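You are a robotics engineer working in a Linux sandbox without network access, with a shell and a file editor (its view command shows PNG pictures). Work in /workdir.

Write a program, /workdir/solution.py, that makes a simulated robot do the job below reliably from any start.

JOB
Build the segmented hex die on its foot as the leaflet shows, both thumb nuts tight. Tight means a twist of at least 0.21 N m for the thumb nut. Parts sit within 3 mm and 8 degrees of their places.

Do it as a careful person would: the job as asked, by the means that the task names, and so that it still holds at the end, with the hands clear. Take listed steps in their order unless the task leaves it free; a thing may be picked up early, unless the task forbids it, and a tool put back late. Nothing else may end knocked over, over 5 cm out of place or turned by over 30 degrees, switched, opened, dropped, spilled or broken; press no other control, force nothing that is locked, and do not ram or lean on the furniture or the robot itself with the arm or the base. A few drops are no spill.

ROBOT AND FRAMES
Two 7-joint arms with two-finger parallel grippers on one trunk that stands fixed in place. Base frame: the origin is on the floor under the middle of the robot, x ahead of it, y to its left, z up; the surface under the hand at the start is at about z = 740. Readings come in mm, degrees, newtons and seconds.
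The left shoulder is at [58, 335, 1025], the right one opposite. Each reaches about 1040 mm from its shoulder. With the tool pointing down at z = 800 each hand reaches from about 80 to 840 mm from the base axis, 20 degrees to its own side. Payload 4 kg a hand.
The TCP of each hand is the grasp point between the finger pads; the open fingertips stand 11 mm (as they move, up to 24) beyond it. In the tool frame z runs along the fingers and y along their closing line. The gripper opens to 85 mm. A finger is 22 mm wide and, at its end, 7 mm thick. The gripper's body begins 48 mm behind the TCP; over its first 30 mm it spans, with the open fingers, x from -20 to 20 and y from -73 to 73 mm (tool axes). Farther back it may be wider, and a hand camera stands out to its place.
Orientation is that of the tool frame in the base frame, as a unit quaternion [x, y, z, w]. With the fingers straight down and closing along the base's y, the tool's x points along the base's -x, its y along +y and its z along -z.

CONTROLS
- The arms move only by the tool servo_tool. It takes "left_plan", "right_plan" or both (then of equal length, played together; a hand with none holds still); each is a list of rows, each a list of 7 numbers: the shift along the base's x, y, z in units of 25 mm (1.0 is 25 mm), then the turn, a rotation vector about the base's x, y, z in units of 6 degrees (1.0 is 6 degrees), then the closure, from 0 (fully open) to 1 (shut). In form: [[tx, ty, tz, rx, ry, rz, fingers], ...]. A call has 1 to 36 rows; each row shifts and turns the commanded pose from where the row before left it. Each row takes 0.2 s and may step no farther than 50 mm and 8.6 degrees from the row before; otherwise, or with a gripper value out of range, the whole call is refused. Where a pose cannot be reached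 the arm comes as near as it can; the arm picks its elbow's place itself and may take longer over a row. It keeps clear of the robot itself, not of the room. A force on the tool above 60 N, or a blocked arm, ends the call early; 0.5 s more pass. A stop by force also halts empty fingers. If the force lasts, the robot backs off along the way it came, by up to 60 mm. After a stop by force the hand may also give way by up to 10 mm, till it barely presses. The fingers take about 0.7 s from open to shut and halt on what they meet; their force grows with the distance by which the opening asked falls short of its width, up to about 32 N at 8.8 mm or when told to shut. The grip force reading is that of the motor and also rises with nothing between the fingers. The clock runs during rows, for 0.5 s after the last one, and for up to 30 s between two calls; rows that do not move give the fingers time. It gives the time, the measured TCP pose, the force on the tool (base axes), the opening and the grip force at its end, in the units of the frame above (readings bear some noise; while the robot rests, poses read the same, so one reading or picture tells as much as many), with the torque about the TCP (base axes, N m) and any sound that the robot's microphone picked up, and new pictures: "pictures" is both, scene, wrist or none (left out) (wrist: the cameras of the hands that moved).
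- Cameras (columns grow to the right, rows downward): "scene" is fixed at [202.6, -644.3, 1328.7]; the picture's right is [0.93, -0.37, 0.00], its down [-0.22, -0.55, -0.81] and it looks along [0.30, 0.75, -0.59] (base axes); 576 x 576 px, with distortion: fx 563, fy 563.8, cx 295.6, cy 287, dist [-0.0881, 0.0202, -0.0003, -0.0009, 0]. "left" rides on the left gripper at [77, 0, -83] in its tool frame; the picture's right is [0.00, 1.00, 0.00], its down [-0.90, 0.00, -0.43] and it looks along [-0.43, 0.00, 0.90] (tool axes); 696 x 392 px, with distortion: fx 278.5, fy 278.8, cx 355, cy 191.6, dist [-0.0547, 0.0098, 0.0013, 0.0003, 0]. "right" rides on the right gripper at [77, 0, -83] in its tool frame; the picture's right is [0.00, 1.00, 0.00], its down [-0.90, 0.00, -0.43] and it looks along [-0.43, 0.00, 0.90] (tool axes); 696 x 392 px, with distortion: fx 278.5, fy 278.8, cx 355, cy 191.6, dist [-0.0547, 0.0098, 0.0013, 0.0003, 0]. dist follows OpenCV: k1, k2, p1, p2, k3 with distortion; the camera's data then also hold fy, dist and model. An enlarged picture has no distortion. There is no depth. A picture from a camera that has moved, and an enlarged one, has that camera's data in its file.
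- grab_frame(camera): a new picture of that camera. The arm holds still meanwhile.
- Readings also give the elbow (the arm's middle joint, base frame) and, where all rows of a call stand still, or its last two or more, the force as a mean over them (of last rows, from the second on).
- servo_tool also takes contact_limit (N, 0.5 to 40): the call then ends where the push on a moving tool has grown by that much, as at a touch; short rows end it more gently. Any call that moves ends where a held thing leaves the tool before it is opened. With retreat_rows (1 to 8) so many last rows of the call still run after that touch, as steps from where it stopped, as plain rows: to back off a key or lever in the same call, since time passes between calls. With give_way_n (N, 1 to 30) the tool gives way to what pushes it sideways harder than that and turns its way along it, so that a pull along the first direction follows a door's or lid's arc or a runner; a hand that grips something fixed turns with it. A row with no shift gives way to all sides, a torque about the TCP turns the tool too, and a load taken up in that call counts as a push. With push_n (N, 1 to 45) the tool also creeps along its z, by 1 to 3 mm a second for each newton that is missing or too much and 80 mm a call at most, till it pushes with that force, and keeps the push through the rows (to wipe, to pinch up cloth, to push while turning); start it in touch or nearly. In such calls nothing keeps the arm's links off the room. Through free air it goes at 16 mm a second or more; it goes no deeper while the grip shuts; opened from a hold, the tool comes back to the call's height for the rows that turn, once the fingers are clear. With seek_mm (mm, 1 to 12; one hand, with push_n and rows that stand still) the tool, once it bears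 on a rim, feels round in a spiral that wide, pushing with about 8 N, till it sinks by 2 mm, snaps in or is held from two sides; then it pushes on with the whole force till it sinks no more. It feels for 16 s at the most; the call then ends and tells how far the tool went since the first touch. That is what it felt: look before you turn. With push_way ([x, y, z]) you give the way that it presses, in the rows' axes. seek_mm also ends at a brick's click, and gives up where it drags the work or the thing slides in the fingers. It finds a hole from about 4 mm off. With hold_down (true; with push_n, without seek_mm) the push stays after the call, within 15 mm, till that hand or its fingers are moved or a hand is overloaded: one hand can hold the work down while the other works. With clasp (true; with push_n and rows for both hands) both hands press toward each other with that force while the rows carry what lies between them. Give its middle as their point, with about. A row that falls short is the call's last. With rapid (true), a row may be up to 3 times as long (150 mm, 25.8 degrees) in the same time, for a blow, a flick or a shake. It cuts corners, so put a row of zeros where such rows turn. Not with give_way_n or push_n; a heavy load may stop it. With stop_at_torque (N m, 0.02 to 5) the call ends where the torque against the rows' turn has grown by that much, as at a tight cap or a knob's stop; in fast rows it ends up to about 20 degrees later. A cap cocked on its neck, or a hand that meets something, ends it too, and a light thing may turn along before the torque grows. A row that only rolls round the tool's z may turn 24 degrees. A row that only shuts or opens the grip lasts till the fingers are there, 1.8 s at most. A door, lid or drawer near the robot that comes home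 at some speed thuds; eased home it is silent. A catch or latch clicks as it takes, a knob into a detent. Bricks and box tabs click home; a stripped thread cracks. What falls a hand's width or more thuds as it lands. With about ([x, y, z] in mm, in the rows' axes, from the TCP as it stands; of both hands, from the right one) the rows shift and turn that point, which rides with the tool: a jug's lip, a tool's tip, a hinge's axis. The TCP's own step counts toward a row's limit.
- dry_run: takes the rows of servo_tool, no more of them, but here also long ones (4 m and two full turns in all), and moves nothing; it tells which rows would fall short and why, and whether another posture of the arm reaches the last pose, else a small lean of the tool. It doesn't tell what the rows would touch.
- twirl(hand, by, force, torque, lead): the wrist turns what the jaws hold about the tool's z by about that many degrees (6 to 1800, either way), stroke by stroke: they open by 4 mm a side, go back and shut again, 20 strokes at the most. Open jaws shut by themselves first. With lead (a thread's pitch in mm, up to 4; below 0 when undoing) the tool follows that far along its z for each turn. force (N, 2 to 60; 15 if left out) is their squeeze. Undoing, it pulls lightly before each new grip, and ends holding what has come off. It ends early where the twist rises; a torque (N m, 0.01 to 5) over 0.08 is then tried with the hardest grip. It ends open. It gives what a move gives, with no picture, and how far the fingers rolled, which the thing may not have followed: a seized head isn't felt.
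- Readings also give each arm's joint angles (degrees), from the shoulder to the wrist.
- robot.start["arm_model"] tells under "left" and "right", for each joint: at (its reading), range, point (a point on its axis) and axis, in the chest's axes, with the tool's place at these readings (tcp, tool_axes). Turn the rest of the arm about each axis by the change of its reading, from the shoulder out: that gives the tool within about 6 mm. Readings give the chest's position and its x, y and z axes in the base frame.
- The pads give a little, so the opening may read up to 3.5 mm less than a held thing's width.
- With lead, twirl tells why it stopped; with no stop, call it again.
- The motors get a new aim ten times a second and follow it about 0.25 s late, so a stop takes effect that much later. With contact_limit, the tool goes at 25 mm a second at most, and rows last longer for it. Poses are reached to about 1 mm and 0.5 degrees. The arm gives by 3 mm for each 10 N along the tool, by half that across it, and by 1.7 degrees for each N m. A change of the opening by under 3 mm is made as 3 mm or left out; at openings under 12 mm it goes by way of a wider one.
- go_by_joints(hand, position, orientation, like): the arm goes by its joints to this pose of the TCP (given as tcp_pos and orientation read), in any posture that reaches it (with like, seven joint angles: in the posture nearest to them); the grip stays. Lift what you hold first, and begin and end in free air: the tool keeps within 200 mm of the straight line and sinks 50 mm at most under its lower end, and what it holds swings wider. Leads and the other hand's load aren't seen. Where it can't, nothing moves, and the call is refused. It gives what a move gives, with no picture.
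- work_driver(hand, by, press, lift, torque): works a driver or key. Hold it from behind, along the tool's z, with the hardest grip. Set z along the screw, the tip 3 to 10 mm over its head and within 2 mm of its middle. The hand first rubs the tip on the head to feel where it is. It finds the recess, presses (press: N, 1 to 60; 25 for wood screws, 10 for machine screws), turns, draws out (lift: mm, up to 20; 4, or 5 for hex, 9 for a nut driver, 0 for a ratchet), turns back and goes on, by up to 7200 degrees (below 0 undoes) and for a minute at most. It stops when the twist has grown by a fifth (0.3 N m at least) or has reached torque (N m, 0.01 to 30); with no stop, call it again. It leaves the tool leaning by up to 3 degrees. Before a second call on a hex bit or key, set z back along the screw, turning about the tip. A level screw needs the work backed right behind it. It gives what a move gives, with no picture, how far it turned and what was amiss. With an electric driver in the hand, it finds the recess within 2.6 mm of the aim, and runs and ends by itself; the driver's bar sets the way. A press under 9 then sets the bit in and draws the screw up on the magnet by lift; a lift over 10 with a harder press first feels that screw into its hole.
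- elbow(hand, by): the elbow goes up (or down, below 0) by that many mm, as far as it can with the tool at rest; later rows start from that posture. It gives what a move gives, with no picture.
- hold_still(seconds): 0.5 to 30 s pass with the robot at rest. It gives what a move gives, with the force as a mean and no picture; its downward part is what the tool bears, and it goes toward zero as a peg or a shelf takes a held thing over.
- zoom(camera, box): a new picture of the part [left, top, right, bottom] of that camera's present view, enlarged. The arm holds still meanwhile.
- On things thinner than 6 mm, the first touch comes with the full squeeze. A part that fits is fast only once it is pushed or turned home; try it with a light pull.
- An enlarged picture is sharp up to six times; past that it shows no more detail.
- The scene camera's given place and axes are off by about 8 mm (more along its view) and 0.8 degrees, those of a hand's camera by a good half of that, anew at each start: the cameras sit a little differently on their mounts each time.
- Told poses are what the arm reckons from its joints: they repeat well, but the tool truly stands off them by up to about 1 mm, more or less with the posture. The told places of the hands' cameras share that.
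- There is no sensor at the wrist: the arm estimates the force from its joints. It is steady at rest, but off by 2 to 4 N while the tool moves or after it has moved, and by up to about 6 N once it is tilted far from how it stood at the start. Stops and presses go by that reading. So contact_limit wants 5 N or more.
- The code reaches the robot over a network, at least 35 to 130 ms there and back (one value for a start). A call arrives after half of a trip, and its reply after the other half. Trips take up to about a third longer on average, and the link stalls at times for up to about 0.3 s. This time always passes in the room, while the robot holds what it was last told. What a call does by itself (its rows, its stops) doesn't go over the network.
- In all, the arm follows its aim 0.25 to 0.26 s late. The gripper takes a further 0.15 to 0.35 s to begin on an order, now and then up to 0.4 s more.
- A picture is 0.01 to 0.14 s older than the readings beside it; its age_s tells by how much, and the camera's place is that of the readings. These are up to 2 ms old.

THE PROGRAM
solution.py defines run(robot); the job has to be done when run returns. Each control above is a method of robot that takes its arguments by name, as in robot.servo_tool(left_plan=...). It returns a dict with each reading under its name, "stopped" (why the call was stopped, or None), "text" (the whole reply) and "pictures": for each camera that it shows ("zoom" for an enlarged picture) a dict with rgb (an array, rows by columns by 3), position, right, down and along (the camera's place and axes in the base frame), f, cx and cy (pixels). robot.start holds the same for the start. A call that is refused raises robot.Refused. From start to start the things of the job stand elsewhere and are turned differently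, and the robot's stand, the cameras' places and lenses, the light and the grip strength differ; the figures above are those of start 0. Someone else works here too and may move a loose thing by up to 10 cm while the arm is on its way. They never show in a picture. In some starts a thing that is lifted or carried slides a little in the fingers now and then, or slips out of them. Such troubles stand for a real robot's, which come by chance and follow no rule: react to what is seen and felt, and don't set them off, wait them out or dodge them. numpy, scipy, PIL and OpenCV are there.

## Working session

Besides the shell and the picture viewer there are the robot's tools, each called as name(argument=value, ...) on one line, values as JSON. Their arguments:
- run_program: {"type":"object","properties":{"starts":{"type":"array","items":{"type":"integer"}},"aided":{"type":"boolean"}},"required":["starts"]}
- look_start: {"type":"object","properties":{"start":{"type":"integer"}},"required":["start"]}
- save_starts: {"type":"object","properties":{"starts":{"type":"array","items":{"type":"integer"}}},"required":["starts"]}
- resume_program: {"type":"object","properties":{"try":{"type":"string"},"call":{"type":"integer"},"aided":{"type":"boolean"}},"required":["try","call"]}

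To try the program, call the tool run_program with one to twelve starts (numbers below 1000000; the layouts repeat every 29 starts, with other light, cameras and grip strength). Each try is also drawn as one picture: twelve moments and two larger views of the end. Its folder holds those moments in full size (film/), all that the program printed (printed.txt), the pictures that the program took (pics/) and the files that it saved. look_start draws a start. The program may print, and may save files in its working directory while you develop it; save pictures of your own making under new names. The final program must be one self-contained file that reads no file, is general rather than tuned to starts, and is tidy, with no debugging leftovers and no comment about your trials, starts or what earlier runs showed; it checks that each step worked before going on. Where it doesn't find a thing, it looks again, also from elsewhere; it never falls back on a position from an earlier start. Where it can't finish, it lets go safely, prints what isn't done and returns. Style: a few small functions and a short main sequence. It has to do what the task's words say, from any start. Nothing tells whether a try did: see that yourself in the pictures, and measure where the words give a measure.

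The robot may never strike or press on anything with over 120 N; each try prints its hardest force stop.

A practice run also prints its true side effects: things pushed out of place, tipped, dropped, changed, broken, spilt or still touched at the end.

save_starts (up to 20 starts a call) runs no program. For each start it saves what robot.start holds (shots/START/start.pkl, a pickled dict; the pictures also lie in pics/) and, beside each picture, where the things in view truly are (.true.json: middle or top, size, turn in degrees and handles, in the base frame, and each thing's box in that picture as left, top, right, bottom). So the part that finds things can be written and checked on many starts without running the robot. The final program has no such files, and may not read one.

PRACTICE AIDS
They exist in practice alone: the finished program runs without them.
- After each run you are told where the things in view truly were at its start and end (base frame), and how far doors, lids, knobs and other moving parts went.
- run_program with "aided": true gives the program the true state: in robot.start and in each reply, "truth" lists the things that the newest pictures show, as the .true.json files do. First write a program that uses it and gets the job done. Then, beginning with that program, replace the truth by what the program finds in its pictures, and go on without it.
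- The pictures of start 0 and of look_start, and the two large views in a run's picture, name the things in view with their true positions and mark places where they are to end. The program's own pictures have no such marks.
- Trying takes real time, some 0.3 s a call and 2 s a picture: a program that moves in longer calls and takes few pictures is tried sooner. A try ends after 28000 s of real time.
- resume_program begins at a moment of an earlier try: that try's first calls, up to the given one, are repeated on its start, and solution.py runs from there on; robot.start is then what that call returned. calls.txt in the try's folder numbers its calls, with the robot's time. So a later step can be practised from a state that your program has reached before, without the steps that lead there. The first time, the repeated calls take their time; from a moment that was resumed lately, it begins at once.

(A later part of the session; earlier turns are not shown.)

```bash
cd /workdir && cat runs/020_start3/notes.txt | cut -c1-220 | grep -v "stroke \[" | head -220
```

```text
[0] MODE normal
[43] leaflet 0.86 [ 690.05 -100.82  874.03]
[64] survey ((ate 0.66 [494 161 765]) (ing 0.66 [382  70 765]) (her 0.74 [428 143 757]) (nut 0.69 [489  25 760]) (her 0.46 [402 -39 787]) (bar 0.67 [474 -81 782]) (ent 0.62 [525 -55 770]) (ent 0.62 [ 500 -135  770]) (nut
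[64] == step 0 advance clock 167.10 real 469 cpu 52
[68] close segment 0.84 [ 389.34 -227.42  770.18] [ 0.  0. -1.] (right 1.24 () False)
[71] last look (87.25 0.75) [ 0.03  0.24 -0.06]
[74] gripped 13.50 13.60 [-0.11 -0.08 -0.77] 0.00 26.90
[76] load 0.79 [-0.13 -0.18 -0.37] [-0.04  0.   -0.12] (79.26 67.11 67.88 68.87)
[78] load 0.80 [ 0.15  0.   -0.33] [-0.02 -0.1   0.19] (80.79 10.64 7.29 6.41)
[78] foot [-0.12 -0.12  0.2 ] 0.10 (707.17 0.70)
[82] lowered segment [0.05 0.05 0.81] tips 17.03
[90] sits 0 segment 0.85 [ 0.37  0.22 -0.  ] 0.10
[90] SITS NOT 1 segment 0.20 [ 2.94  1.15 -1.29] 5.60
[90] SITS NOT 2 segment 0.18 [-3.4  -0.59  0.28] 8.34
[90] SITS NOT 3 segment 0.24 [ 0.01 -1.15  0.8 ] 7.65
[90] SITS NOT 4 segment 0.16 [ 1.14  0.51 -0.65] 7.16
[90] SITS NOT 5 segment 0.11 [ 0.18 -2.22 -2.44] 8.23
[90] == step 1 advance clock 248.90 real 645 cpu 54
[94] close segment 0.74 [ 499.45 -135.13  770.18] [-0. -0. -1.] (right 0.33 () False)
[97] last look (89.80 0.76) [ 0.19 -0.34  0.08]
[100] gripped 13.50 13.60 [ 0.39  0.22 -0.57] 0.00 27.40
[102] load 0.84 [ 0.77 -0.15 -1.  ] [ 0.07 -0.29  0.48] (101.36 84.31 84.18 81.49)
[104] load 0.80 [-0.33  0.08  0.73] [ 0.07  0.2  -0.11] (88.76 73.11 72.80 74.70)
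[104] foot [-0.07  0.09  0.03] 0.08 (550.84 0.77)
[108] lowered segment [ 0.02 -0.13  0.24] tips 16.93
[115] sits 1 segment 0.81 [ 0.21 -0.05  0.06] 0.09
[115] sits 0 segment 0.80 [ 0.37  0.01 -0.03] 0.15
[115] SITS NOT 2 segment 0.12 [-2.24  0.05 -0.37] 5.10
[115] SITS NOT 3 segment 0.26 [0.25 0.12 1.81] 3.44
[115] SITS NOT 4 segment 0.18 [ 1.69 -0.63  0.09] 4.67
[115] SITS NOT 5 segment 0.24 [ 0.65 -0.6   0.93] 3.20
[115] == step 2 advance clock 291.40 real 747 cpu 55
[119] close segment 0.78 [525.26 -55.23 770.18] [-0.  0. -1.] (right 0.30 () False)
[122] last look (90.11 0.76) [-0.12  0.16  0.03]
[125] gripped 13.50 13.60 [-0.07  0.01 -0.37] 0.00 27.10
[127] load 0.78 [ 0.15 -0.22 -0.54] [ 0.08  0.12 -0.09] (78.34 66.15 41.85 68.92)
[129] load 0.72 [ 0.06 -0.   -0.08] [-0.02  0.04  0.15] (71.87 9.17 9.76 -9.84)
[129] foot [-0.13 -0.06  0.05] 0.05 (437.04 0.72)
[133] lowered segment [ 0.13 -0.13  0.28] tips 16.83
[140] sits 2 segment 0.78 [-0.06 -0.47  0.38] 0.31
[140] sits 0 segment 0.77 [0.56 0.1  0.31] 0.41
[140] sits 1 segment 0.77 [ 0.36 -0.08 -0.04] 0.46
[140] SITS NOT 3 segment 0.23 [-0.07  0.59 -0.36] 5.20
[140] SITS NOT 4 segment 0.12 [-0.26 -1.29 -0.37] 3.74
[140] SITS NOT 5 segment 0.25 [ 0.58 -0.06 -1.73] 3.35
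[140] == step 3 advance clock 334.00 real 844 cpu 57
[144] close segment 0.81 [286.96  -5.68 770.18] [-0.  0. -1.] (right 0.67 () False)
[147] last look (99.63 0.82) [0.06 0.1  0.12]
[150] gripped 13.50 13.60 [ 0.46  0.22 -0.17] 0.00 26.40
[152] load 0.84 [ 0.49 -0.03 -0.98] [-0.67 -0.1   0.4 ] (98.18 76.56 76.10 50.30)
[154] load 0.80 [ 0.09  0.01 -0.14] [-0.06  0.03 -0.14] (93.34 39.98 44.83 77.85)
[154] foot [0.05 0.11 0.01] 0.08 (485.67 0.69)
[158] lowered segment [-0.06  0.12 11.4 ] tips 27.63
[161] dropped in 0.00
[167] sits 3 segment 0.78 [0.17 0.32 0.37] 1.03
[167] sits 0 segment 0.78 [ 0.29 -0.03  0.06] 0.25
[167] sits 1 segment 0.78 [0.57 0.15 0.11] 0.33
[167] sits 2 segment 0.86 [ 0.01 -0.4   0.  ] 0.17
[167] SITS NOT 4 segment 0.27 [-1.33 -0.51 -0.99] 3.69
[167] SITS NOT 5 segment 0.26 [ 0.06 -0.25 -4.66] 2.73
[167] == step 4 advance clock 384.20 real 945 cpu 58
[171] close segment 0.79 [ 547.29 -197.52  758.18] [ 0. -0. -1.] (right 0.63 () False)
[174] last look (104.03 0.84) [-0.13  0.17 -0.01]
[177] gripped 13.50 13.60 [ 0.18  0.54 -0.07] 0.00 26.80
[179] load 0.82 [ 0.34 -0.19 -1.03] [ 0.03 -0.12 -0.46] (83.25 72.29 72.20 37.28)
[181] load 0.72 [-0.69  0.04  0.38] [-0.25  2.3  -0.14] (69.28 27.96 61.18 32.52)
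[181] foot [ 0.05 -0.11  0.07] 0.01 (539.38 0.66)
[183] load 0.72 [-0.14 -0.02  0.12] [ 0.06 -0.15 -0.02] (69.64 19.67 12.34 13.40)
[183] foot [ 0.09 -0.26  0.07] 0.04 (501.41 0.71)
[187] lowered segment [ 0.29 -0.04 11.21] tips 28.13
[190] dropped in 0.00
[196] sits 4 segment 0.76 [ 0.32 -0.39  0.68] 0.77
[196] sits 0 segment 0.72 [ 0.2  -0.44 -0.21] 0.34
[196] sits 1 segment 0.72 [ 0.41 -0.11  0.49] 0.52
[196] sits 2 segment 0.80 [-0.24 -0.48  0.08] 0.27
[196] sits 3 segment 0.76 [0.2  0.23 0.26] 1.02
[196] SITS NOT 5 segment 0.23 [ 0.66 -0.18 -0.75] 4.32
[196] == step 5 advance clock 435.00 real 1087 cpu 60
[200] close segment 0.83 [ 291.53 -178.37  770.18] [-0.  0. -1.] (left 1.84 () False)
[204] last look (98.18 0.81) [ 0.23 -0.03  0.07]
[207] gripped 13.50 13.60 [-0.5   0.03 -0.47] 0.00 26.20
[209] load 0.83 [ 0.71  0.09 -1.22] [-0.09 -0.52  0.29] (93.18 76.86 76.39 20.98)
[211] load 0.79 [-0.14 -0.07  0.32] [0.12 0.15 0.09] (86.58 72.26 72.18 51.11)
[211] foot [-0.23  0.1   0.08] 0.04 (319.63 0.61)
[215] lowered segment [ 0.14 -0.34 12.23] tips 28.43
[218] dropped in 0.00
[224] sits 5 segment 0.63 [0.31 0.02 0.48] 0.84
[224] sits 0 segment 0.64 [ 0.32  0.06 -0.05] 0.37
[224] sits 1 segment 0.63 [0.4  0.07 0.71] 1.10
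[224] sits 2 segment 0.67 [0.23 0.26 0.46] 2.56
[224] sits 3 segment 0.65 [0.11 0.53 0.51] 1.38
[224] sits 4 segment 0.71 [0.22 0.03 0.44] 0.67
[224] == step 6 advance clock 497.60 real 1254 cpu 61
[228] close stress ring 0.78 [381.05  69.76 765.18] [-0. -0. -1.] (left 0.26 () False)
[231] last look (-203.50 0.01) [-0.13 -0.23 -0.01]
[231] TROUBLE the stress ring is no longer where it was
[231] == step 6 recover clock 509.20 real 1284 cpu 62
[238] SITS NOT 6 stress ring 0.24 [ 0.15 -0.64 -9.9 ] 6.47
[242] around [405.27 -39.28 761.18] ((nut 0.78 [489  25 760] 0) (bar 0.76 [475 -81 782] 0))
[246] around [380.9   69.48 761.18] ((ate 0.70 [493 161 765] 0) (ing 0.68 [318 134 765] 0) (her 0.80 [428 143 757] 0) (nut 0.75 [488  25 760] 0))
[246] == step 6 advance clock 544.10 real 1371 cpu 75
[250] close stress ring 0.77 [317.46 134.05 765.18] [-0. -0. -1.] (left 1.50 () False)
[253] last look (481.48 0.82) [-0.54 -0.09  0.28]
[256] gripped 58.70 59.00 [ 0.01  0.02 -0.33] 0.00 26.90
[258] load 0.82 [ 0.38  0.1  -0.97] [-0.19 -0.39  0.36] (500.54 94.22 95.13 15.05)
[260] load 0.77 [-0.   -0.04  0.  ] [ 0.02  0.   -0.16] (459.32 115.07 399.47 114.32)
[260] foot [-0.3  -0.12  0.05] 0.05 (305.73 0.64)
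[262] lowered stress ring [ 0.51 -0.45  0.22] tips 8.91
[269] sits 6 stress ring 0.74 [ 0.98 -0.09  0.07] 0.64
[269] == step 7 advance clock 586.80 real 1481 cpu 77
[274] close hex bar 0.82 [474.26 -81.23 782.18] [-0. -0. -1.] (right 0.15 () False)
[277] last look (108.62 0.72) [0.2  0.17 0.38]
[280] gripped 20.10 20.00 [-0.06 -0.14 -0.22] 0.00 26.60
[282] load 0.81 [ 0.52 -0.11 -1.05] [-0.28 -0.06 -0.3 ] (122.74 103.94 28.92 43.91)
[284] load 0.77 [0.  0.  0.1] [ 0.02  0.07 -0.06] (114.64 99.42 99.44 48.21)
[284] foot [ 0.14 -0.09  0.02] 0.06 (177.78 0.55)
[286] lowered hex bar [-0.18  0.05  1.03] tips 37.88
[293] sits 7 hex bar 0.75 [-0.33 -0.66 -0.04] 0.49
[293] == step 8 advance clock 639.00 real 1623 cpu 79
[298] close washer 0.68 [427.82 142.69 756.68] [-0. -0. -1.] (left 0.37 () False)
[301] last look (283.24 0.78) [-0.42 -0.1   0.44]
[304] gripped 46.90 46.80 [-0.27 -0.12 -0.19] 0.00 26.80
[306] load 0.82 [ 0.6   0.02 -0.83] [ 0.33 -0.15  0.02] (319.22 277.65 277.57 277.68)
[308] load 0.77 [ 0.    0.01 -0.02] [-0.04 -0.09  0.01] (292.77 254.55 254.49 254.32)
[308] foot [-0.28 -0.32  0.02] 0.03 (131.85 0.56)
[310] lowered washer [-0.17  0.16  0.83] tips 29.53
[317] sits 8 washer 0.60 [-0.15  0.46  0.93] 1.42
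[317] == step 9 advance clock 695.00 real 1778 cpu 81
[321] close clamp plate 0.66 [492.84 160.75 765.09] [ 0. -0. -1.] (left 0.35 () False)
[324] last look (386.21 0.63) [-0.25 -0.25 -0.06]
[327] gripped 43.90 44.00 [-0.06 -0.11 -0.23] 0.00 26.80
[328] TROUBLE the left hand was stopped: stopped in row 5 (left hand): the held thing left the tool; the commanded pose is now the measured one
[328] == step 9 recover clock 715.10 real 1840 cpu 81
[329] load 0.39 [ 3.96  1.76 26.81] [0.41 1.96 0.38] (-169.88 29.83 -122.07 124.08)
[330] TROUBLE the clamp plate has left the fingers
[330] == step 9 recover clock 718.10 real 1850 cpu 82
[336] around [371.89 142.82 761.18] ((nut 0.75 [489  25 760] 0))
[336] == step 9 advance clock 728.00 real 1962 cpu 166
[355] survey ((ate 0.62 [492 161 766]) (nut 0.66 [489  26 760]) (nut 0.58 [545  18 753]) (bar 0.52 [ 618 -224  751]) (nut 0.45 [359 -48 790]) (ent 0.51 [ 618 -157  745]))
[360] close clamp plate 0.68 [491.56 160.38 765.31] [-0. -0. -1.] (left 0.92 () False)
[363] last look (413.58 0.66) [-0.15 -0.01 -0.2 ]
[366] gripped 43.90 44.00 [ 0.12 -0.29 -0.55] 0.00 26.80
[368] load 0.72 [ 0.   -0.05 -0.32] [-0.11  0.13 -0.05] (503.59 437.95 151.18 434.59)
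[370] TROUBLE the clamp plate has left the fingers
[370] == step 9 recover clock 859.90 real 2268 cpu 178
[375] SITS NOT 9 clamp plate 0.17 [ 0.06  0.08 -3.46] 3.90
[379] around [405.27 -39.28 761.18] ((nut 0.72 [488  24 760] 0))
[383] around [463.54  59.54 761.18] ((ate 0.67 [483 103 762] 7) (nut 0.74 [488  25 760] 5) (nut 0.61 [545  17 753] 58))
[383] == step 9 advance clock 913.60 real 2454 cpu 262
[387] close clamp plate 0.66 [482.81 101.88 763.76] [ 0.11  0.01 -0.99] (left 0.24 () False)
[390] last look (360.31 0.59) [-0.09 -0.51  0.16]
[393] gripped 43.90 44.00 [-0.41 -0.13  0.51] 6.31 26.80
[395] load 0.74 [ 0.36  0.03 -0.39] [ 0.86  0.19 -0.03] (530.04 461.71 460.83 460.72)
[397] load 0.72 [-0.15  0.02  0.15] [ 0.14 -0.11  0.03] (511.83 448.21 442.74 447.65)
[397] foot [-0.16 -0.31 -0.01] 0.06 (132.89 0.61)
[399] lowered clamp plate [-0.26  0.25  0.72] tips 39.66
[406] sits 9 clamp plate 0.71 [-0.11  0.62  0.38] 0.64
[406] == step 10 advance clock 955.10 real 2551 cpu 264
[410] close thumb nut 0.59 [488.24  24.34 760.18] [-0.  0. -1.] (left 0.21 () False)
[413] last look (108.09 0.65) [-0.43 -0.26  0.2 ]
[416] gripped 28.10 27.40 [ 0.33  0.6  -0.02] 0.00 26.80
[418] load 0.69 [ 0.02  0.07 -0.79] [ 0.44 -0.58 -0.02] (127.36 110.13 110.18 110.47)
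[420] load 0.69 [ 0.14 -0.04 -0.14] [ 0.36  0.18 -0.05] (124.59 110.77 110.77 109.17)
[420] foot [ 0.04 -0.02  0.  ] 0.02 (48.59 0.63)
[422] lowered thumb nut [-0.28 -0.28  8.43] tips 59.03
[470] SITS NOT 10 thumb nut 0.61 [ 0.18  0.2  -0.08] 0.58
[470] == step 10 advance clock 1092.70 real 3047 cpu 267
[499] sits 10 thumb nut 0.61 [0.48 0.14 0.77] 0.99
[499] == step 11 advance clock 1159.80 real 3239 cpu 267
[503] close thumb nut 0.71 [544.7   17.03 752.87] [-0.81 -0.12 -0.57] (left 12.71 ([-0. -0. -1.] [-0.82  0.   -0.57]) False)
[506] last look (100.26 0.61) [ 0.5  -0.21  0.09]
[509] gripped 27.70 27.40 [ 0.25  0.14 -0.39] 5.27 26.90
[510] TROUBLE the thumb nut has left the fingers
[510] == step 11 recover clock 1183.40 real 3298 cpu 268
[516] around [551.53  16.92 761.18] ((nut 0.71 [558   0 752] 47) (nut 0.43 [649   7 754] 90))
[516] == step 11 advance clock 1193.20 real 3322 cpu 270
[520] close thumb nut 0.71 [557.21  -0.1  751.54] [-0.71 -0.13 -0.7 ] (left 12.57 ([-0. -0. -1.] [ 0.72  0.   -0.7 ]) False)
[523] last look (100.12 0.69) [-0.14 -0.11  0.05]
[526] gripped 27.70 27.40 [-0.28 -0.21 -0.2 ] 0.95 26.60
[528] load 0.73 [ 0.31 -0.02 -1.17] [ 0.14  0.12 -0.24] (111.90 50.43 41.41 52.19)
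[529] TROUBLE the thumb nut has left the fingers
[529] == step 11 recover clock 1216.70 real 3379 cpu 271
[535] SITS NOT 11 thumb nut 0.12 [ 2.19  0.47 12.46] 6.98
[539] around [405.27 -39.28 761.18] ()
[543] around [400.44  78.4  761.18] ((nut 0.73 [427  89 763] 46))
[543] == step 11 advance clock 1246.90 real 3451 cpu 278
[547] close thumb nut 0.76 [426.87  88.68 763.34] [-0.71  0.06 -0.7 ] (left 12.49 ([-0. -0. -1.] [-0.72 -0.   -0.7 ]) False)
[550] last look (92.92 0.58) [-0.72  0.3   0.05]
[553] gripped 28.10 27.40 [-0.19 -0.27 -0.1 ] 45.73 27.10
[555] load 0.64 [-0.16  0.04  0.03] [ 0.23 -1.31  0.01] (114.17 97.12 3.56 98.10)
[557] load 0.72 [-0.21 -0.01  0.28] [ 0.14  0.34 -0.03] (133.07 117.42 117.24 117.20)
[558] landed [0.09 0.49 1.17] [422.92 120.76 760.18] 1.33 [-0. -0. -1.]
[560] == step 11 advance clock 1278.50 real 3532 cpu 280
[565] close thumb nut 0.61 [422.8  121.11 760.18] [ 0. -0. -1.] (left 0.37 () False)
[568] last look (105.27 0.64) [-0.19  0.09  0.24]
[571] gripped 28.10 27.40 [ 0.12 -0.12 -0.42] 0.00 26.70
[573] load 0.75 [ 0.79  0.11 -0.87] [ 0.48 -0.99 -0.02] (140.57 122.14 122.07 122.06)
[575] load 0.67 [ 0.01  0.   -0.11] [-0.07 -0.48 -0.05] (119.42 103.50 103.52 12.63)
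[575] foot [-0.05 -0.1   0.01] 0.17 (229.18 0.63)
[577] lowered thumb nut [-0.39 -0.14  8.71] tips 58.83
[630] SITS NOT 11 thumb nut 0.64 [ 0.2  -0.07  0.92] 0.52
[630] == step 11 advance clock 1430.40 real 4016 cpu 282
[661] sits 11 thumb nut 0.63 [-0.12  0.08  0.46] 0.94
```

```bash
cd /workdir && grep -nE "^\[?(32[6-9]|330|36[6-9]|370|509|510|52[6-9])\b" runs/020_start3/trace.txt | cut -c1-420; sed -n '326,331p;366,371p;508,511p;526,530p' runs/020_start3/calls.txt | cut -c1-300
```

```text
221:326 servo_tool l rows8 d[  0.   0. -30.] c0.39 {'contact_limit': 10} -> [492.2, 160.7, 783.1] F[-0.3, -0.1, 2.3] gap52.1 j[  7  43 -22 101  24  40  48] 
222:327 servo_tool l rows1 d[0. 0. 0.] c1.00 {} -> [492.5, 160.8, 783.5] F[0.4, 0.5, 2.0] gap43.9 j[  7  43 -22 101  24  40  48] 
223:328 servo_tool l rows6 d[ 0.  0. 45.] c1.00 {} -> [492.9, 160.7, 816.0] F[-2.2, -0.5, -1.7] gap33.7 j[  6  40 -24 100  22  44  50] stopped in row 5 (left hand): the held thing left the tool; the commanded pose is now the measured one
224:330 servo_tool l rows8 d[-121.11  -18.68    7.99] c1.00 {} -> [371.6, 142.4, 824.3] F[0.3, 2.0, 0.4] gap0.0 j[ 10  32 -31 118  30  38  58] 
243:366 servo_tool l rows1 d[0. 0. 0.] c1.00 {} -> [491.5, 160.5, 783.4] F[-2.1, 1.0, 2.0] gap43.9 j[   8   43  -20  102   21   39 -131] 
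244:367 servo_tool l rows6 d[-0.  0. 45.] c1.00 {} -> [491.5, 160.5, 829.1] F[-0.4, 0.2, -3.2] gap43.9 j[   6   38  -23  100   20   46 -129] 
245:369 servo_tool l rows10 d[ -86.06 -199.91   36.51] c1.00 {} -> [464.0, 59.9, 862.0] F[-1.2, 0.3, 0.0] gap9.6 j[  19   38  -24   94   18   53 -139] stopped in row 6 (left hand): the held thing left the tool; the commanded pose is now the measured one
246:370 servo_tool l rows2 d[ 0.  0. 35.] c1.00 {} -> [463.4, 60.0, 897.3] F[-2.9, 0.3, 1.3] gap0.0 j[  18   35  -24   91   16   58 -138] 
360:509 servo_tool l rows1 d[0. 0. 0.] c1.00 {} -> [553.7, 17.4, 775.2] F[-1.5, -0.2, 0.8] gap27.7 j[ 23  57 -16  68  12  61 -39] 
361:510 servo_tool l rows6 d[ 0.  0. 45.] c1.00 {} -> [553.7, 17.4, 819.6] F[-0.7, 1.0, 1.4] gap0.0 j[ 23  54 -16  66  11  66 -39] stopped in row 6 (left hand): the held thing left the tool; the commanded pose is now the measured one
372:526 servo_tool l rows1 d[0. 0. 0.] c1.00 {} -> [551.0, 1.9, 775.9] F[-1.2, -1.1, 1.7] gap27.7 j[ 25  55 -17  74  18  53 -28] 
373:527 servo_tool l rows6 d[ 0. -0. 45.] c1.00 {} -> [551.5, 2.3, 820.8] F[-0.8, 0.5, -1.2] gap27.7 j[ 25  51 -18  72  16  58 -27] 
374:529 servo_tool l rows12 d[-135.57   85.31  -18.24] c1.00 {} -> [415.8, 87.7, 803.0] F[-0.6, -1.5, 0.2] gap0.0 j[  2  59 -21  81 -15  74 -40] stopped in row 12 (left hand): the held thing left the tool; the commanded pose is now the measured one
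326 711.8 s servo_tool
327 713.7 s servo_tool
328 715.1 s servo_tool
329 715.2 s zoom
330 718.1 s servo_tool
331 719.7 s servo_tool
366 854.6 s servo_tool
367 856.4 s servo_tool
368 856.5 s zoom
369 858.9 s servo_tool
370 859.9 s servo_tool
371 861.4 s go_by_joints
508 1180.5 s servo_tool
509 1181.8 s servo_tool
510 1183.4 s servo_tool
511 1185.0 s servo_tool
526 1211.5 s servo_tool
527 1213.3 s servo_tool
528 1213.4 s zoom
529 1216.7 s servo_tool
530 1218.5 s servo_tool
```

```bash
cd /workdir && cat src/f_plan.py src/b_parts.py src/bb_parts.py
```

```text
# ---------------------------------------------------------------- planning grips

BODY = np.array([[[-20, -76, -95], [20, 76, -48]], [[-43, -43, -260], [43, 43, -82]],
                 [[-57, -18, -123], [-31, 18, -83]], [[30, -24, -125], [101, 24, -82]],
                 [[30, -46, -166], [82, 46, -145]], [[-50, -50, -360], [50, 50, -260]]])
PAD_HALF, PAD_LENGTH = 11, 37
SPARE_GAP = 8


def box_points(box, spacing):
    axes = [np.linspace(low, high, int(np.ceil((high - low) / spacing)) + 1) for low, high in box.T]
    points = np.stack(np.meshgrid(*axes), -1).reshape(-1, 3)
    return points[((points == box[0]) | (points == box[1])).any(1)]


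@functools.lru_cache(None)
def tool_points(gap):
    """Points all over the hand, in the tool's frame."""
    fingers = [box_points(box, 4 if k % 5 < 2 else 9) for k, box in enumerate(finger_boxes(gap))]
    return np.concatenate(fingers + [box_points(box + [[-3], [3]], 14) for box in BODY])


def clearance(heights, T, points):
    """How far the points, moved by a pose, stay over a height map."""
    points = moved(T, points)
    return (points[:, 2] - height_at(heights, points)).min()


def way_out(tool):
    """The steepest direction in which open jaws leave what lies between them."""
    return unit(Z - tool[:3, 1] * tool[2, 1])


@functools.lru_cache(None)
def pinch(part, azimuth):
    """The width of a part between the jaws, the points that they touch on either side, and their middle."""
    closing = turn(Z, azimuth) @ Y
    shape, sides, extremes = part.shape, [], []
    for way in (closing, -closing):
        short = (shape.points @ way).max() - shape.points @ way
        facing = np.maximum(shape.first @ way, shape.second @ way) > 0.96
        sides.append(shape.points[(short < 0.35) | facing & (short < 1.6) & (not part.round)])
        extremes.append(shape.points[short < 0.35].mean(0))
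    return round(float(np.ptp(shape.points @ closing)), 1), sides, sum(extremes) / 2 * [1, 1, 0]


def grip(part, azimuth, pitch, height, depth):
    """The tool's pose in a part's frame, its tips `depth` beyond the point at `height` on the line of touch."""
    width, _, middle = pinch(part, azimuth)
    rotation = turn(Z, azimuth) @ turn(Y, pitch) @ DOWN
    return pose(middle + [0, 0, height] + rotation[:, 2] * (depth - tip_reach(width)), rotation)


def weakness(part, azimuth, G):
    """How poorly the pads hold a part: by how little they overlap it, and how far off its middle."""
    width, sides, _ = pinch(part, azimuth)
    worst = 0
    for side in sides:
        points = moved(inverse(G), side)
        behind = tip_reach(width) - points[:, 2]
        margins = np.minimum(PAD_HALF - np.abs(points[:, 0]), np.minimum(behind, PAD_LENGTH - behind))
        held = side[margins > 0]
        if len(held) < 3 or margins.max() < 1.2:
            return np.inf
        span = np.ptp(held, axis=0).max()
        worst = max(worst, 3 / min(margins.max(), 5) + 8 / np.clip(span, 1, 16) + abs(held[:, 2].mean()) / 25)
    return worst


def room_to_take(heights, tool, width):
    """How far the hand stays over the obstacles as it comes in open and shuts."""
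    open_points = tool_points(width + SPARE_GAP)
    return min(clearance(heights, tool, tool_points(width)), clearance(heights, tool, open_points),
               clearance(heights, shifted(tool, 12 * way_out(tool)), open_points))


def tilt_of(tool):
    return angle_between(tool[:3, 2], -Z)


class Move:
    """A way to take a thing: its pose, the tool's pose in its frame, and how it may be set down on the way."""

    def __init__(self, cost, T, G, width, downs=(), floor=False):
        self.cost, self.T, self.G, self.width, self.downs, self.floor = cost, T, G, width, downs, floor
        self.hand = self.joints = None


def building_grips(thing, heights):
    """The grips from which a thing can be built in straight away."""
    part, moves = thing.part, []
    for T, (rank, tip) in itertools.product(part.alike(thing.pose), enumerate(part.tips)):
        for azimuth in (part.pinches[0], part.pinches[0] + 180)[:1 + len(part.spins) % 2]:
            G, width = grip(part, azimuth, 0, tip, 0), pinch(part, azimuth)[0]
            if tilt_of(T @ G) < 40 and room_to_take(heights, T @ G, width) > 0.8:
                moves.append(Move(rank + 2 * abs((T @ G)[2, 1]), T, G, width))
    return moves


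def turning_grips(thing, heights):
    """The grips from which a thing can be set down upright or, failing that, nearer to it or somewhere else."""
    part, moves = thing.part, []
    for T, azimuth in itertools.product(part.alike(thing.pose)[::1 + part.round], part.pinches):
        lying = -T[2, :3]
        landings = [(0, -Z), (2, turn(Z, azimuth) @ X), (2, turn(Z, azimuth) @ -X)] if T[2, 2] < -0.5 else [(0, -Z)]
        closing = T[:3, :3] @ turn(Z, azimuth) @ Y
        if abs(closing[2]) > 0.65 or part.flips and T[2, 2] < -0.5:
            continue
        slanted = abs(closing[2]) > 0.2
        if not slanted:
            T = pose(T[:3, 3], aligning(closing, closing * [1, 1, 0]) @ T[:3, :3])
        for azimuth, pitch in itertools.product((azimuth, azimuth + 180)[:1 + len(part.spins) % 2], range(-180, 180, 5)):
            if tilt_of(T @ grip(part, azimuth, pitch, 0, 0)) > 50:
                continue
            width = pinch(part, azimuth)[0]
            for height, depth in itertools.product(np.linspace(-part.half, part.half, 3 if part.round else 9), (9, 5)):
                tool = T @ grip(part, azimuth, pitch, height, depth)
                lift = max(0, 0.5 - room_to_take(heights, tool, width))
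                G = inverse(T) @ shifted(tool, lift * way_out(tool) / way_out(tool)[2])
                cost = weakness(part, azimuth, G) + tilt_of(tool) / 100 + 10 * slanted * abs(closing[2])
                for extra, down in landings + [(4, lying)] if cost < np.inf else ():
                    landed = landing_pose(part, down) @ G
                    room = moved(landed, tool_points(width))[:, 2].min()
                    if room > 1.5 and tilt_of(landed) < 76:
                        moves.append(Move(cost + extra + tilt_of(landed) / 100 + 1 / room, T, G, width, (down, lying),
                                          room_to_take(heights, T @ G, width) < 0.6 and weakness(part, azimuth, G) > 1.9))
                        break
    return sorted(moves, key=lambda move: move.cost)


def landing_pose(part, down):
    """A part's pose on a floor through the origin, with one of its own directions pointing down."""
    rotation = aligning(down, -Z)
    return pose([0, 0, -(part.shape.points @ rotation[2]).min()], rotation)


def room_over(heights, level):
    """A map of the distance to the nearest thing that is higher than a level."""
    return cv2.distanceTransform((heights < level).astype(np.uint8), cv2.DIST_L2, 5)


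def free_spots(bench, heights, radius):
    """Places on the board with this much room around them."""
    spots = moved(bench.foot, list(itertools.product(range(-260, 261, 20), range(-108, 109, 18), [BOARD_Z])))
    return spots[height_at(room_over(heights, spots[0, 2] + 1), spots) > radius]


def plan_landing(bench, heights, hand, part, G, down, start, fall=4):
    """The tool's pose for setting a held part down on the board, from `fall` over it at the most, or None."""
    landed, options = landing_pose(part, down) @ G, []
    points = tool_points(round(np.ptp(moved(inverse(G), part.skin)[:, 1])) + SPARE_GAP)
    short = max(0, 1.5 - moved(landed, points)[:, 2].min())
    if short > fall:
        return None
    spots = free_spots(bench, heights, part.shape.radius + 22)
    for spot in spots[np.argsort(np.linalg.norm(spots - hand.chain(start)[0][:3, 3], axis=1))]:
        for yaw in range(0, 360, 30):
            tool = pose(spot + short * Z, turn(Z, yaw)) @ landed
            if clearance(heights, tool, points) > 1:
                joints, strain = hand.posture(tool)
                if joints is not None and hand.posture(shifted(tool, [0, 0, 70]))[0] is not None:
                    options.append((strain + np.abs(joints - start).sum() / 200, len(options), tool))
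        if len(options) > 60:
            break
    return min(options)[2] if options else None


def build_poses(part, place, G):
    """The tool's poses for building a part in, where the fingers keep off the studs."""
    tools = [place @ spin @ G for spin in part.spins]
    if part in (P_RING, P_WASHER):
        tools = [tool for tool in tools if abs(tool[:3, 1] @ place[:3, 0]) < 0.6]
    return tools


def plan_move(bench, hands, thing, place):
    """The easiest way to take a thing toward its place with one of the hands, or None."""
    heights, options = widened(bench.obstacles(but=thing), 2), []

    def reached(moves):
        for move, (rank, hand) in itertools.product(moves, enumerate(hands)):
            tool = move.T @ move.G
            joints, strain = hand.posture(tool)
            if joints is not None and hand.posture(shifted(tool, 60 * way_out(tool)))[0] is not None:
                move = copy.copy(move)
                move.hand, move.joints = hand, joints
                move.cost += rank + strain + np.abs(joints - hand.joints).sum() / 600
                yield move

    ends = {}
    for move in reached(building_grips(thing, heights)):
        key = move.hand, move.G.tobytes()
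        if key not in ends:
            ends[key] = [move.hand.posture(tool) for tool in build_poses(thing.part, place, move.G)]
        move.cost += min(strain + (np.abs(joints - move.joints).sum() / 400 if strain < np.inf else 0)
                         for joints, strain in ends[key])
        if move.cost < np.inf:
            options.append(move)
    if options:
        return min(options, key=lambda move: move.cost)
    for move in sorted(itertools.islice(reached(turning_grips(thing, heights)), 80), key=lambda move: move.cost)[::4]:
        if plan_landing(bench, heights, move.hand, thing.part, move.G, move.downs[0], move.joints) is not None:
            move.cost += 10
            return move
    return None


# ---------------------------------------------------------------- the kit

def hexagon(apothem):
    return [(60 * i, apothem) for i in range(6)]


def rectangle(half_length, half_width):
    return [(0, half_length), (90, half_width), (180, half_length), (270, half_width)]


def prism(sides, low, high, chamfer, at=(0, 0)):
    c = chamfer
    return Loft([(-c - 1, low), (-c, low), (0, low + c), (0, high - c), (-c, high), (-c - 1, high)], sides, at)


def tube(inner, outer, half, inner_chamfer, outer_chamfer):
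    a, b, middle = inner_chamfer, outer_chamfer, (inner + outer) / 2
    return Loft([(middle, -half), (outer - b, -half), (outer, b - half), (outer, half - b), (outer - b, half),
                 (inner + a, half), (inner, half - a), (inner, a - half), (inner + a, -half), (middle, -half)])


def bore(radius, half, x=0):
    return Loft([(radius + 2, half), (radius + 1, half), (radius, half - 1), (radius, 1 - half),
                 (radius + 1, -half), (radius + 2, -half)], at=(x, 0), hollow=True)


def stud(x):
    return Loft([(9, 0), (7, 0), (7, 36.5), (6.5, 37), (4, 37), (4, 58.1), (3, 60), (0, 60)], at=(x, 0))


STUD_X, STUD_TOP = 50, 60
BOARD_Z, TABLE_Z = -24, -36
BOARD_HALF = np.array([290, 130])
SEGMENT_RADIUS = 17.15

FOOT = Shape(prism(rectangle(66, 40), BOARD_Z, 0, 0.6),
             Loft([(27, 0), (25.5, 0), (24.35, -1.15), (24.35, -8), (0, -8)], hollow=True),
             Loft([(2, -8), (0, -8), (0, -1.15), (-1.15, 0), (-3, 0)], hexagon(10.17)),
             stud(-STUD_X), stud(STUD_X), spacing=2.5)
SEGMENT = Shape(prism([(a, 23.81 - SEGMENT_RADIUS * np.cos(np.radians(a))) for a in range(-25, 26, 10)]
                      + [(120, 8.465), (180, 6.8), (240, 8.465)], -18, 18, 0.9))
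RING = Shape(tube(24.45, 29.5, 13, 1.4, 0.6))
BAR = Shape(prism(hexagon(10), -30, 30, 1.45))
WASHER = Shape(tube(12.2, 23.4, 4.5, 1, 0.6))
PLATE = Shape(prism(rectangle(63, 22), -4.5, 4.5, 0.6), bore(12.45, 4.5), bore(4.65, 4.5, -STUD_X),
              bore(4.65, 4.5, STUD_X), spacing=2.5)
NUT = Shape(Loft([(6, -8), (7.4, -8), (8, -7.4), (8, -2), (13.1, -2), (13.7, -1.3), (13.7, 7.3), (13.1, 8),
                  (4.9, 8), (4.3, 7.4), (4.3, -7.4), (4.9, -8), (6, -8)]))
LEAFLET_HALF, LEAFLET_LEAN = np.array([148.5, 210]), 30
LEAFLET = Shape(prism(rectangle(*LEAFLET_HALF), -1, 0, 0.2), spacing=6)


def angles(span, step):
    return np.linspace(-span / 2, span / 2, max(1, round(span / step)), endpoint=False)


class Part:
    """A kind of thing.

    stances: the ways it rests, as (its own direction that points down, the range of yaw that looks different).
    folds, flips: its symmetry about its axis, and whether it is the same upside down.
    pinches: the turns about its axis at which the jaws can hold it; the first suits building it in.
    tips: how high over its middle the fingertips may be for that, the best first.
    entry: how high over the foot the things stand that it is lowered over or between.
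    fall: how high over its seat it may be let go.
    """

    def __init__(self, name, shape, stances, count=1, folds=1, flips=True, pinches=(0,), tips=(), entry=28, fall=0):
        self.name, self.shape, self.count, self.pinches, self.tips = name, shape, count, pinches, tips
        self.round, self.flips, self.entry, self.fall = folds > 6, flips, entry, fall
        self.spins = [pose(rotation=turn(Z, 360 * k / folds)) for k in range(folds)]
        self.planes = ConvexHull(shape.points).equations
        thinned = np.unique(np.round(shape.points / 3), axis=0, return_index=True)[1]
        self.skin, self.normals = shape.points[thinned], (shape.first + shape.second)[thinned]
        spread = np.random.default_rng(0).uniform(self.skin.min(0), self.skin.max(0), (600, 3))
        self.core, self.half = spread[shape.contains(spread)], shape.points[:, 2].max()
        self.rests = [[turn(Z, yaw) @ aligning(down, -Z) for yaw in angles(span, 230 / shape.radius)]
                      for down, span in stances]

    def tumbles(self):
        """Turns that cover all the ways it may have fallen, in groups by how far its axis leans."""
        step = np.clip(230 / self.shape.radius, 7, 15)
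        rolls = angles(360 / len(self.spins), max(7, 230 / np.abs(self.skin[:, :2]).max()))
        return [[turn(Z, heading) @ turn(Y, lean) @ turn(Z, roll)
                 for heading in angles(360, step / np.sin(np.radians(lean))) for roll in rolls]
                for lean in np.arange(step / 2, 90 if self.flips else 180, step)]

    def encloses(self, points, depth=1):
        return (points @ self.planes[:, :3].T + self.planes[:, 3]).max(1) < -depth

    def alike(self, T):
        """The poses that look the same as this one."""
        if self.round and abs(T[2, 2]) < 0.995:
            T = T @ pose(rotation=turn(Z, np.degrees(np.arctan2(T[2, 1], T[2, 0]))))
        ends = [T, T @ pose(rotation=turn(X, 180))] if self.flips else [T]
        return [end @ spin for end in ends for spin in self.spins]


def tipped(degrees):
    return turn(Y, degrees) @ -Z


P_FOOT = Part("foot", FOOT, [(-Z, 180)])
P_LEAFLET = Part("leaflet", LEAFLET, [(tipped(90 - LEAFLET_LEAN), 40)])
P_SEGMENT = Part("segment", SEGMENT, [(-Z, 360), (X, 180), (-X, 180), (turn(Z, 120) @ X, 360)], count=6,
                 pinches=(90, 0, 60, 120), tips=(7.5,), fall=11)
P_RING = Part("stress ring", RING, [(-Z, 0), (tipped(20), 360), (X, 180)], folds=24, tips=(-3, 3))
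P_BAR = Part("hex bar", BAR, [(-Z, 60), (X, 180)], folds=6, pinches=(30, 0), tips=(8, 18))
P_WASHER = Part("washer", WASHER, [(-Z, 0), (tipped(25), 360), (X, 180)], folds=24, tips=(-2.8, -0.5),
                entry=STUD_TOP)
P_PLATE = Part("clamp plate", PLATE, [(-Z, 180)], folds=2, tips=(-2.8,), entry=STUD_TOP)
P_NUT = Part("thumb nut", NUT, [(-Z, 0), (Z, 0), (tipped(24), 360), (tipped(50), 360), (X, 360)], count=2,
             folds=24, flips=False, tips=(-2.5, 0.5), entry=STUD_TOP, fall=9)
PARTS = P_SEGMENT, P_RING, P_BAR, P_WASHER, P_PLATE, P_NUT

# The leaflet's order, with each place in the foot's frame.
PLACES = [(P_SEGMENT, pose(rotation=turn(Z, 60 * k)) @ pose([SEGMENT_RADIUS + 0.15, 0, 10])) for k in (0, 2, 4, 1, 3, 5)] + [
    (P_RING, pose([0, 0, 13])), (P_BAR, pose([0, 0, 30])), (P_WASHER, pose([0, 0, 32.5])),
    (P_PLATE, pose([0, 0, 41.5])), (P_NUT, pose([-STUD_X, 0, 54])), (P_NUT, pose([STUD_X, 0, 54]))]
```

```bash
cd /workdir && for r in 008_start11 011_start11 015_start11; do echo == $r; grep -ih "twirl" runs/$r/printed.txt runs/$r/trace.txt runs/$r/notes.txt 2>/dev/null | cut -c1-400 | head -12; done; for d in runs/019_start* runs/020_start{3,4,8,12,17}; do echo $d $(grep gripped $d/notes.txt | tail -1 | awk '{print $NF}') ; grep stroke $d/notes.txt | awk '{ if (index($0,"torque")) printf "T"; else printf "."; } END {print ""}'; done
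```

```text
== 008_start11
[430] twirl [-0.24 -0.57 24.03] clock: 914.6
[431] twirl [ 0.26 -0.27 21.43] clock: 974.7
[432] twirl [ 0.26 -0.17 18.43] clock: 1044.4
[433] twirl [ 0.96 -0.47 18.53] clock: 1114.4
[434] twirl [ 0.76 -0.27 18.53] clock: 1176.7
[435] twirl [-0.04  0.63 18.63] clock: 1243.5
[466] twirl [-0.03 -0.21 28.39] clock: 1347.2
[467] twirl [ 0.37 -0.41 26.59] clock: 1419.8
[468] twirl [ 0.07 -0.81 27.09] clock: 1500.1
[469] twirl [ 0.37 -0.61 27.69] clock: 1563.3
[470] twirl [-0.23 -0.91 28.09] clock: 1639.8
[471] twirl [ 1.17 -2.21 34.19] clock: 1703.8
== 011_start11
202 twirl l rows1 d[0 0 0] c0.00 {'by': 60, 'force': 60, 'torque': 0.25} -> [554.1, 111.0, 851.7] F[0.5, -1.1, -0.4] gap41.9 
207 twirl l rows1 d[0 0 0] c0.00 {'by': 60, 'force': 60, 'torque': 0.35} -> [554.0, 111.0, 852.4] F[-0.2, -0.1, -0.2] gap41.9 
212 twirl l rows1 d[0 0 0] c0.00 {'by': 60, 'force': 60, 'torque': 0.5} -> [554.2, 111.1, 851.8] F[1.6, -2.3, 0.0] gap41.9 
[202] twirl 0.25 None (chest axes: [[1.0, 0.0, 0.0], [0.0, 1.0, 0.0], [0.0, 0.0, 1.0]] fingers rolled: 60.0 strokes: 2) 63.03
[207] twirl 0.35 None (chest axes: [[1.0, 0.0, 0.0], [0.0, 1.0, 0.0], [0.0, 0.0, 1.0]] fingers rolled: 60.0 strokes: 1) 27.99
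[212] twirl 0.50 None (chest axes: [[1.0, 0.0, 0.0], [0.0, 1.0, 0.0], [0.0, 0.0, 1.0]] fingers rolled: 60.0 strokes: 1) 24.39
== 015_start11
97 twirl l rows1 d[0 0 0] c0.00 {'by': 120, 'force': 4, 'torque': 0.05} -> [554.0, 111.6, 850.9] F[1.1, -1.2, 0.0] gap41.9 the twist at the wrist rose to the torque asked for
99 twirl l rows1 d[0 0 0] c0.00 {'by': 50, 'force': 10, 'torque': 0.05} -> [554.2, 111.8, 851.0] F[-0.5, -1.0, -0.4] gap41.9 the twist at the wrist rose to the torque asked for
[98] twirl 4 ['fingers rolled: 32.0', 'strokes: 2', 'stopped: the twist at the wrist rose to the torque asked for'] ({'centre': [555.0, 111.0, 830.0]}) tq 0.33 F [ 1.1 -1.2  0. ] gap 41.90 j7 -132.70 [-0.19  0.37 20.92] 114
[100] twirl 10 ['fingers rolled: 18.0', 'strokes: 2', 'stopped: the twist at the wrist rose to the torque asked for'] ({'centre': [555.0, 111.0, 830.0]}) tq 0.15 F [-0.5 -1.  -0.4] gap 41.90 j7 -113.10 [ 0.01  0.57 21.02] 157
runs/019_start0 32.20
............T...........T
runs/019_start1 41.60
...........T...........T
runs/019_start13 27.80
............T...........T
runs/019_start2 20.70
............T...........T
runs/019_start4 27.70
...........T
runs/019_start5 34.40
...........T...........T
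runs/019_start6 39.80
..........T
runs/019_start8 36.40

runs/020_start3 26.70
...........T............T
runs/020_start4 27.60
...........T............T
runs/020_start8 36.40
...........T...........T
runs/020_start12 24.80
...........T...........T
runs/020_start17 25.10
.............T...........T
```

```bash
cd /workdir && grep -il crack runs/020_start*/trace.txt; for s in 13 11; do echo "== $s"; grep -n "" runs/020_start$s/notes.txt | sed -n '/== step 9/,$p' | cut -d: -f2- | cut -c1-260 | head -60; done
```

```text
== 13
[624] == step 9 advance clock 1342.50 real 3008 cpu 237
[628] close clamp plate 0.53 [541.93 160.42 765.41] [ 0.  0. -1.] (left 0.28 () False)
[631] last look (184.88 0.43) [ 0.17 -0.12 -0.48]
[634] gripped 44.10 44.00 [-0.09  0.23 -0.35] 0.00 28.00
[636] load 0.54 [-0.09  0.22  0.62] [ 0.15 -0.34 -0.13] (313.77 272.44 272.27 271.78)
[638] FORCED DROP clamp plate transit [28.12 41.27 95.72]
[639] TROUBLE forced drop of clamp plate
[639] == step 9 recover clock 1367.20 real 3059 cpu 239
[644] SITS NOT 9 clamp plate 0.16 [-0.99 -0.29 -4.73] 5.22
[648] around [454.28 -39.44 761.28] ((nut 0.55 [333 -20 760] 0))
[648] == step 9 advance clock 1385.20 real 3195 cpu 340
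[667] survey ((nut 0.69 [ 564 -208  760]) (nut 0.65 [333 -19 760]) (bar 0.49 [665 -54 750]) (nut 0.45 [666 149 750]) (nut 0.46 [652  -7 754]))
[671] around [454.28 -39.44 761.28] ((nut 0.62 [333 -20 760] 0))
[690] survey ((nut 0.62 [ 564 -208  762]) (nut 0.54 [332 -20 760]) (bar 0.44 [664 -53 751]) (nut 0.51 [653 -13 753]) (nut 0.54 [664 144 752]) (nut 0.44 [ 700 -146  754]))
[694] around [454.28 -39.44 761.28] ((ate 0.43 [504  15 780] 60) (nut 0.56 [332 -19 760] 0))
[698] gone clamp plate [504.14  15.23 779.62]
[702] around [504.14  15.23 761.28] ()
[702] TROUBLE no clamp plate is to be seen
[702] == step 9 recover clock 1647.50 real 3854 cpu 630
== 11
[717] == step 9 advance clock 1644.60 real 3568 cpu 318
[721] close clamp plate 0.67 [642.55 261.2  765.85] [ 0.  0. -1.] (left 0.22 () False)
[724] last look (305.56 0.55) [ 0.22 -0.43 -0.16]
[727] gripped 43.90 44.00 [ 0.2   0.22 -0.49] 0.00 23.70
[729] load 0.65 [0.17 0.01 0.2 ] [ 0.01  0.17 -0.01] (439.29 -48.70 385.64 379.18)
[731] FORCED DROP clamp plate transit [30.03 44.51 95.02]
[732] TROUBLE forced drop of clamp plate
[732] == step 9 recover clock 1669.20 real 3616 cpu 319
```

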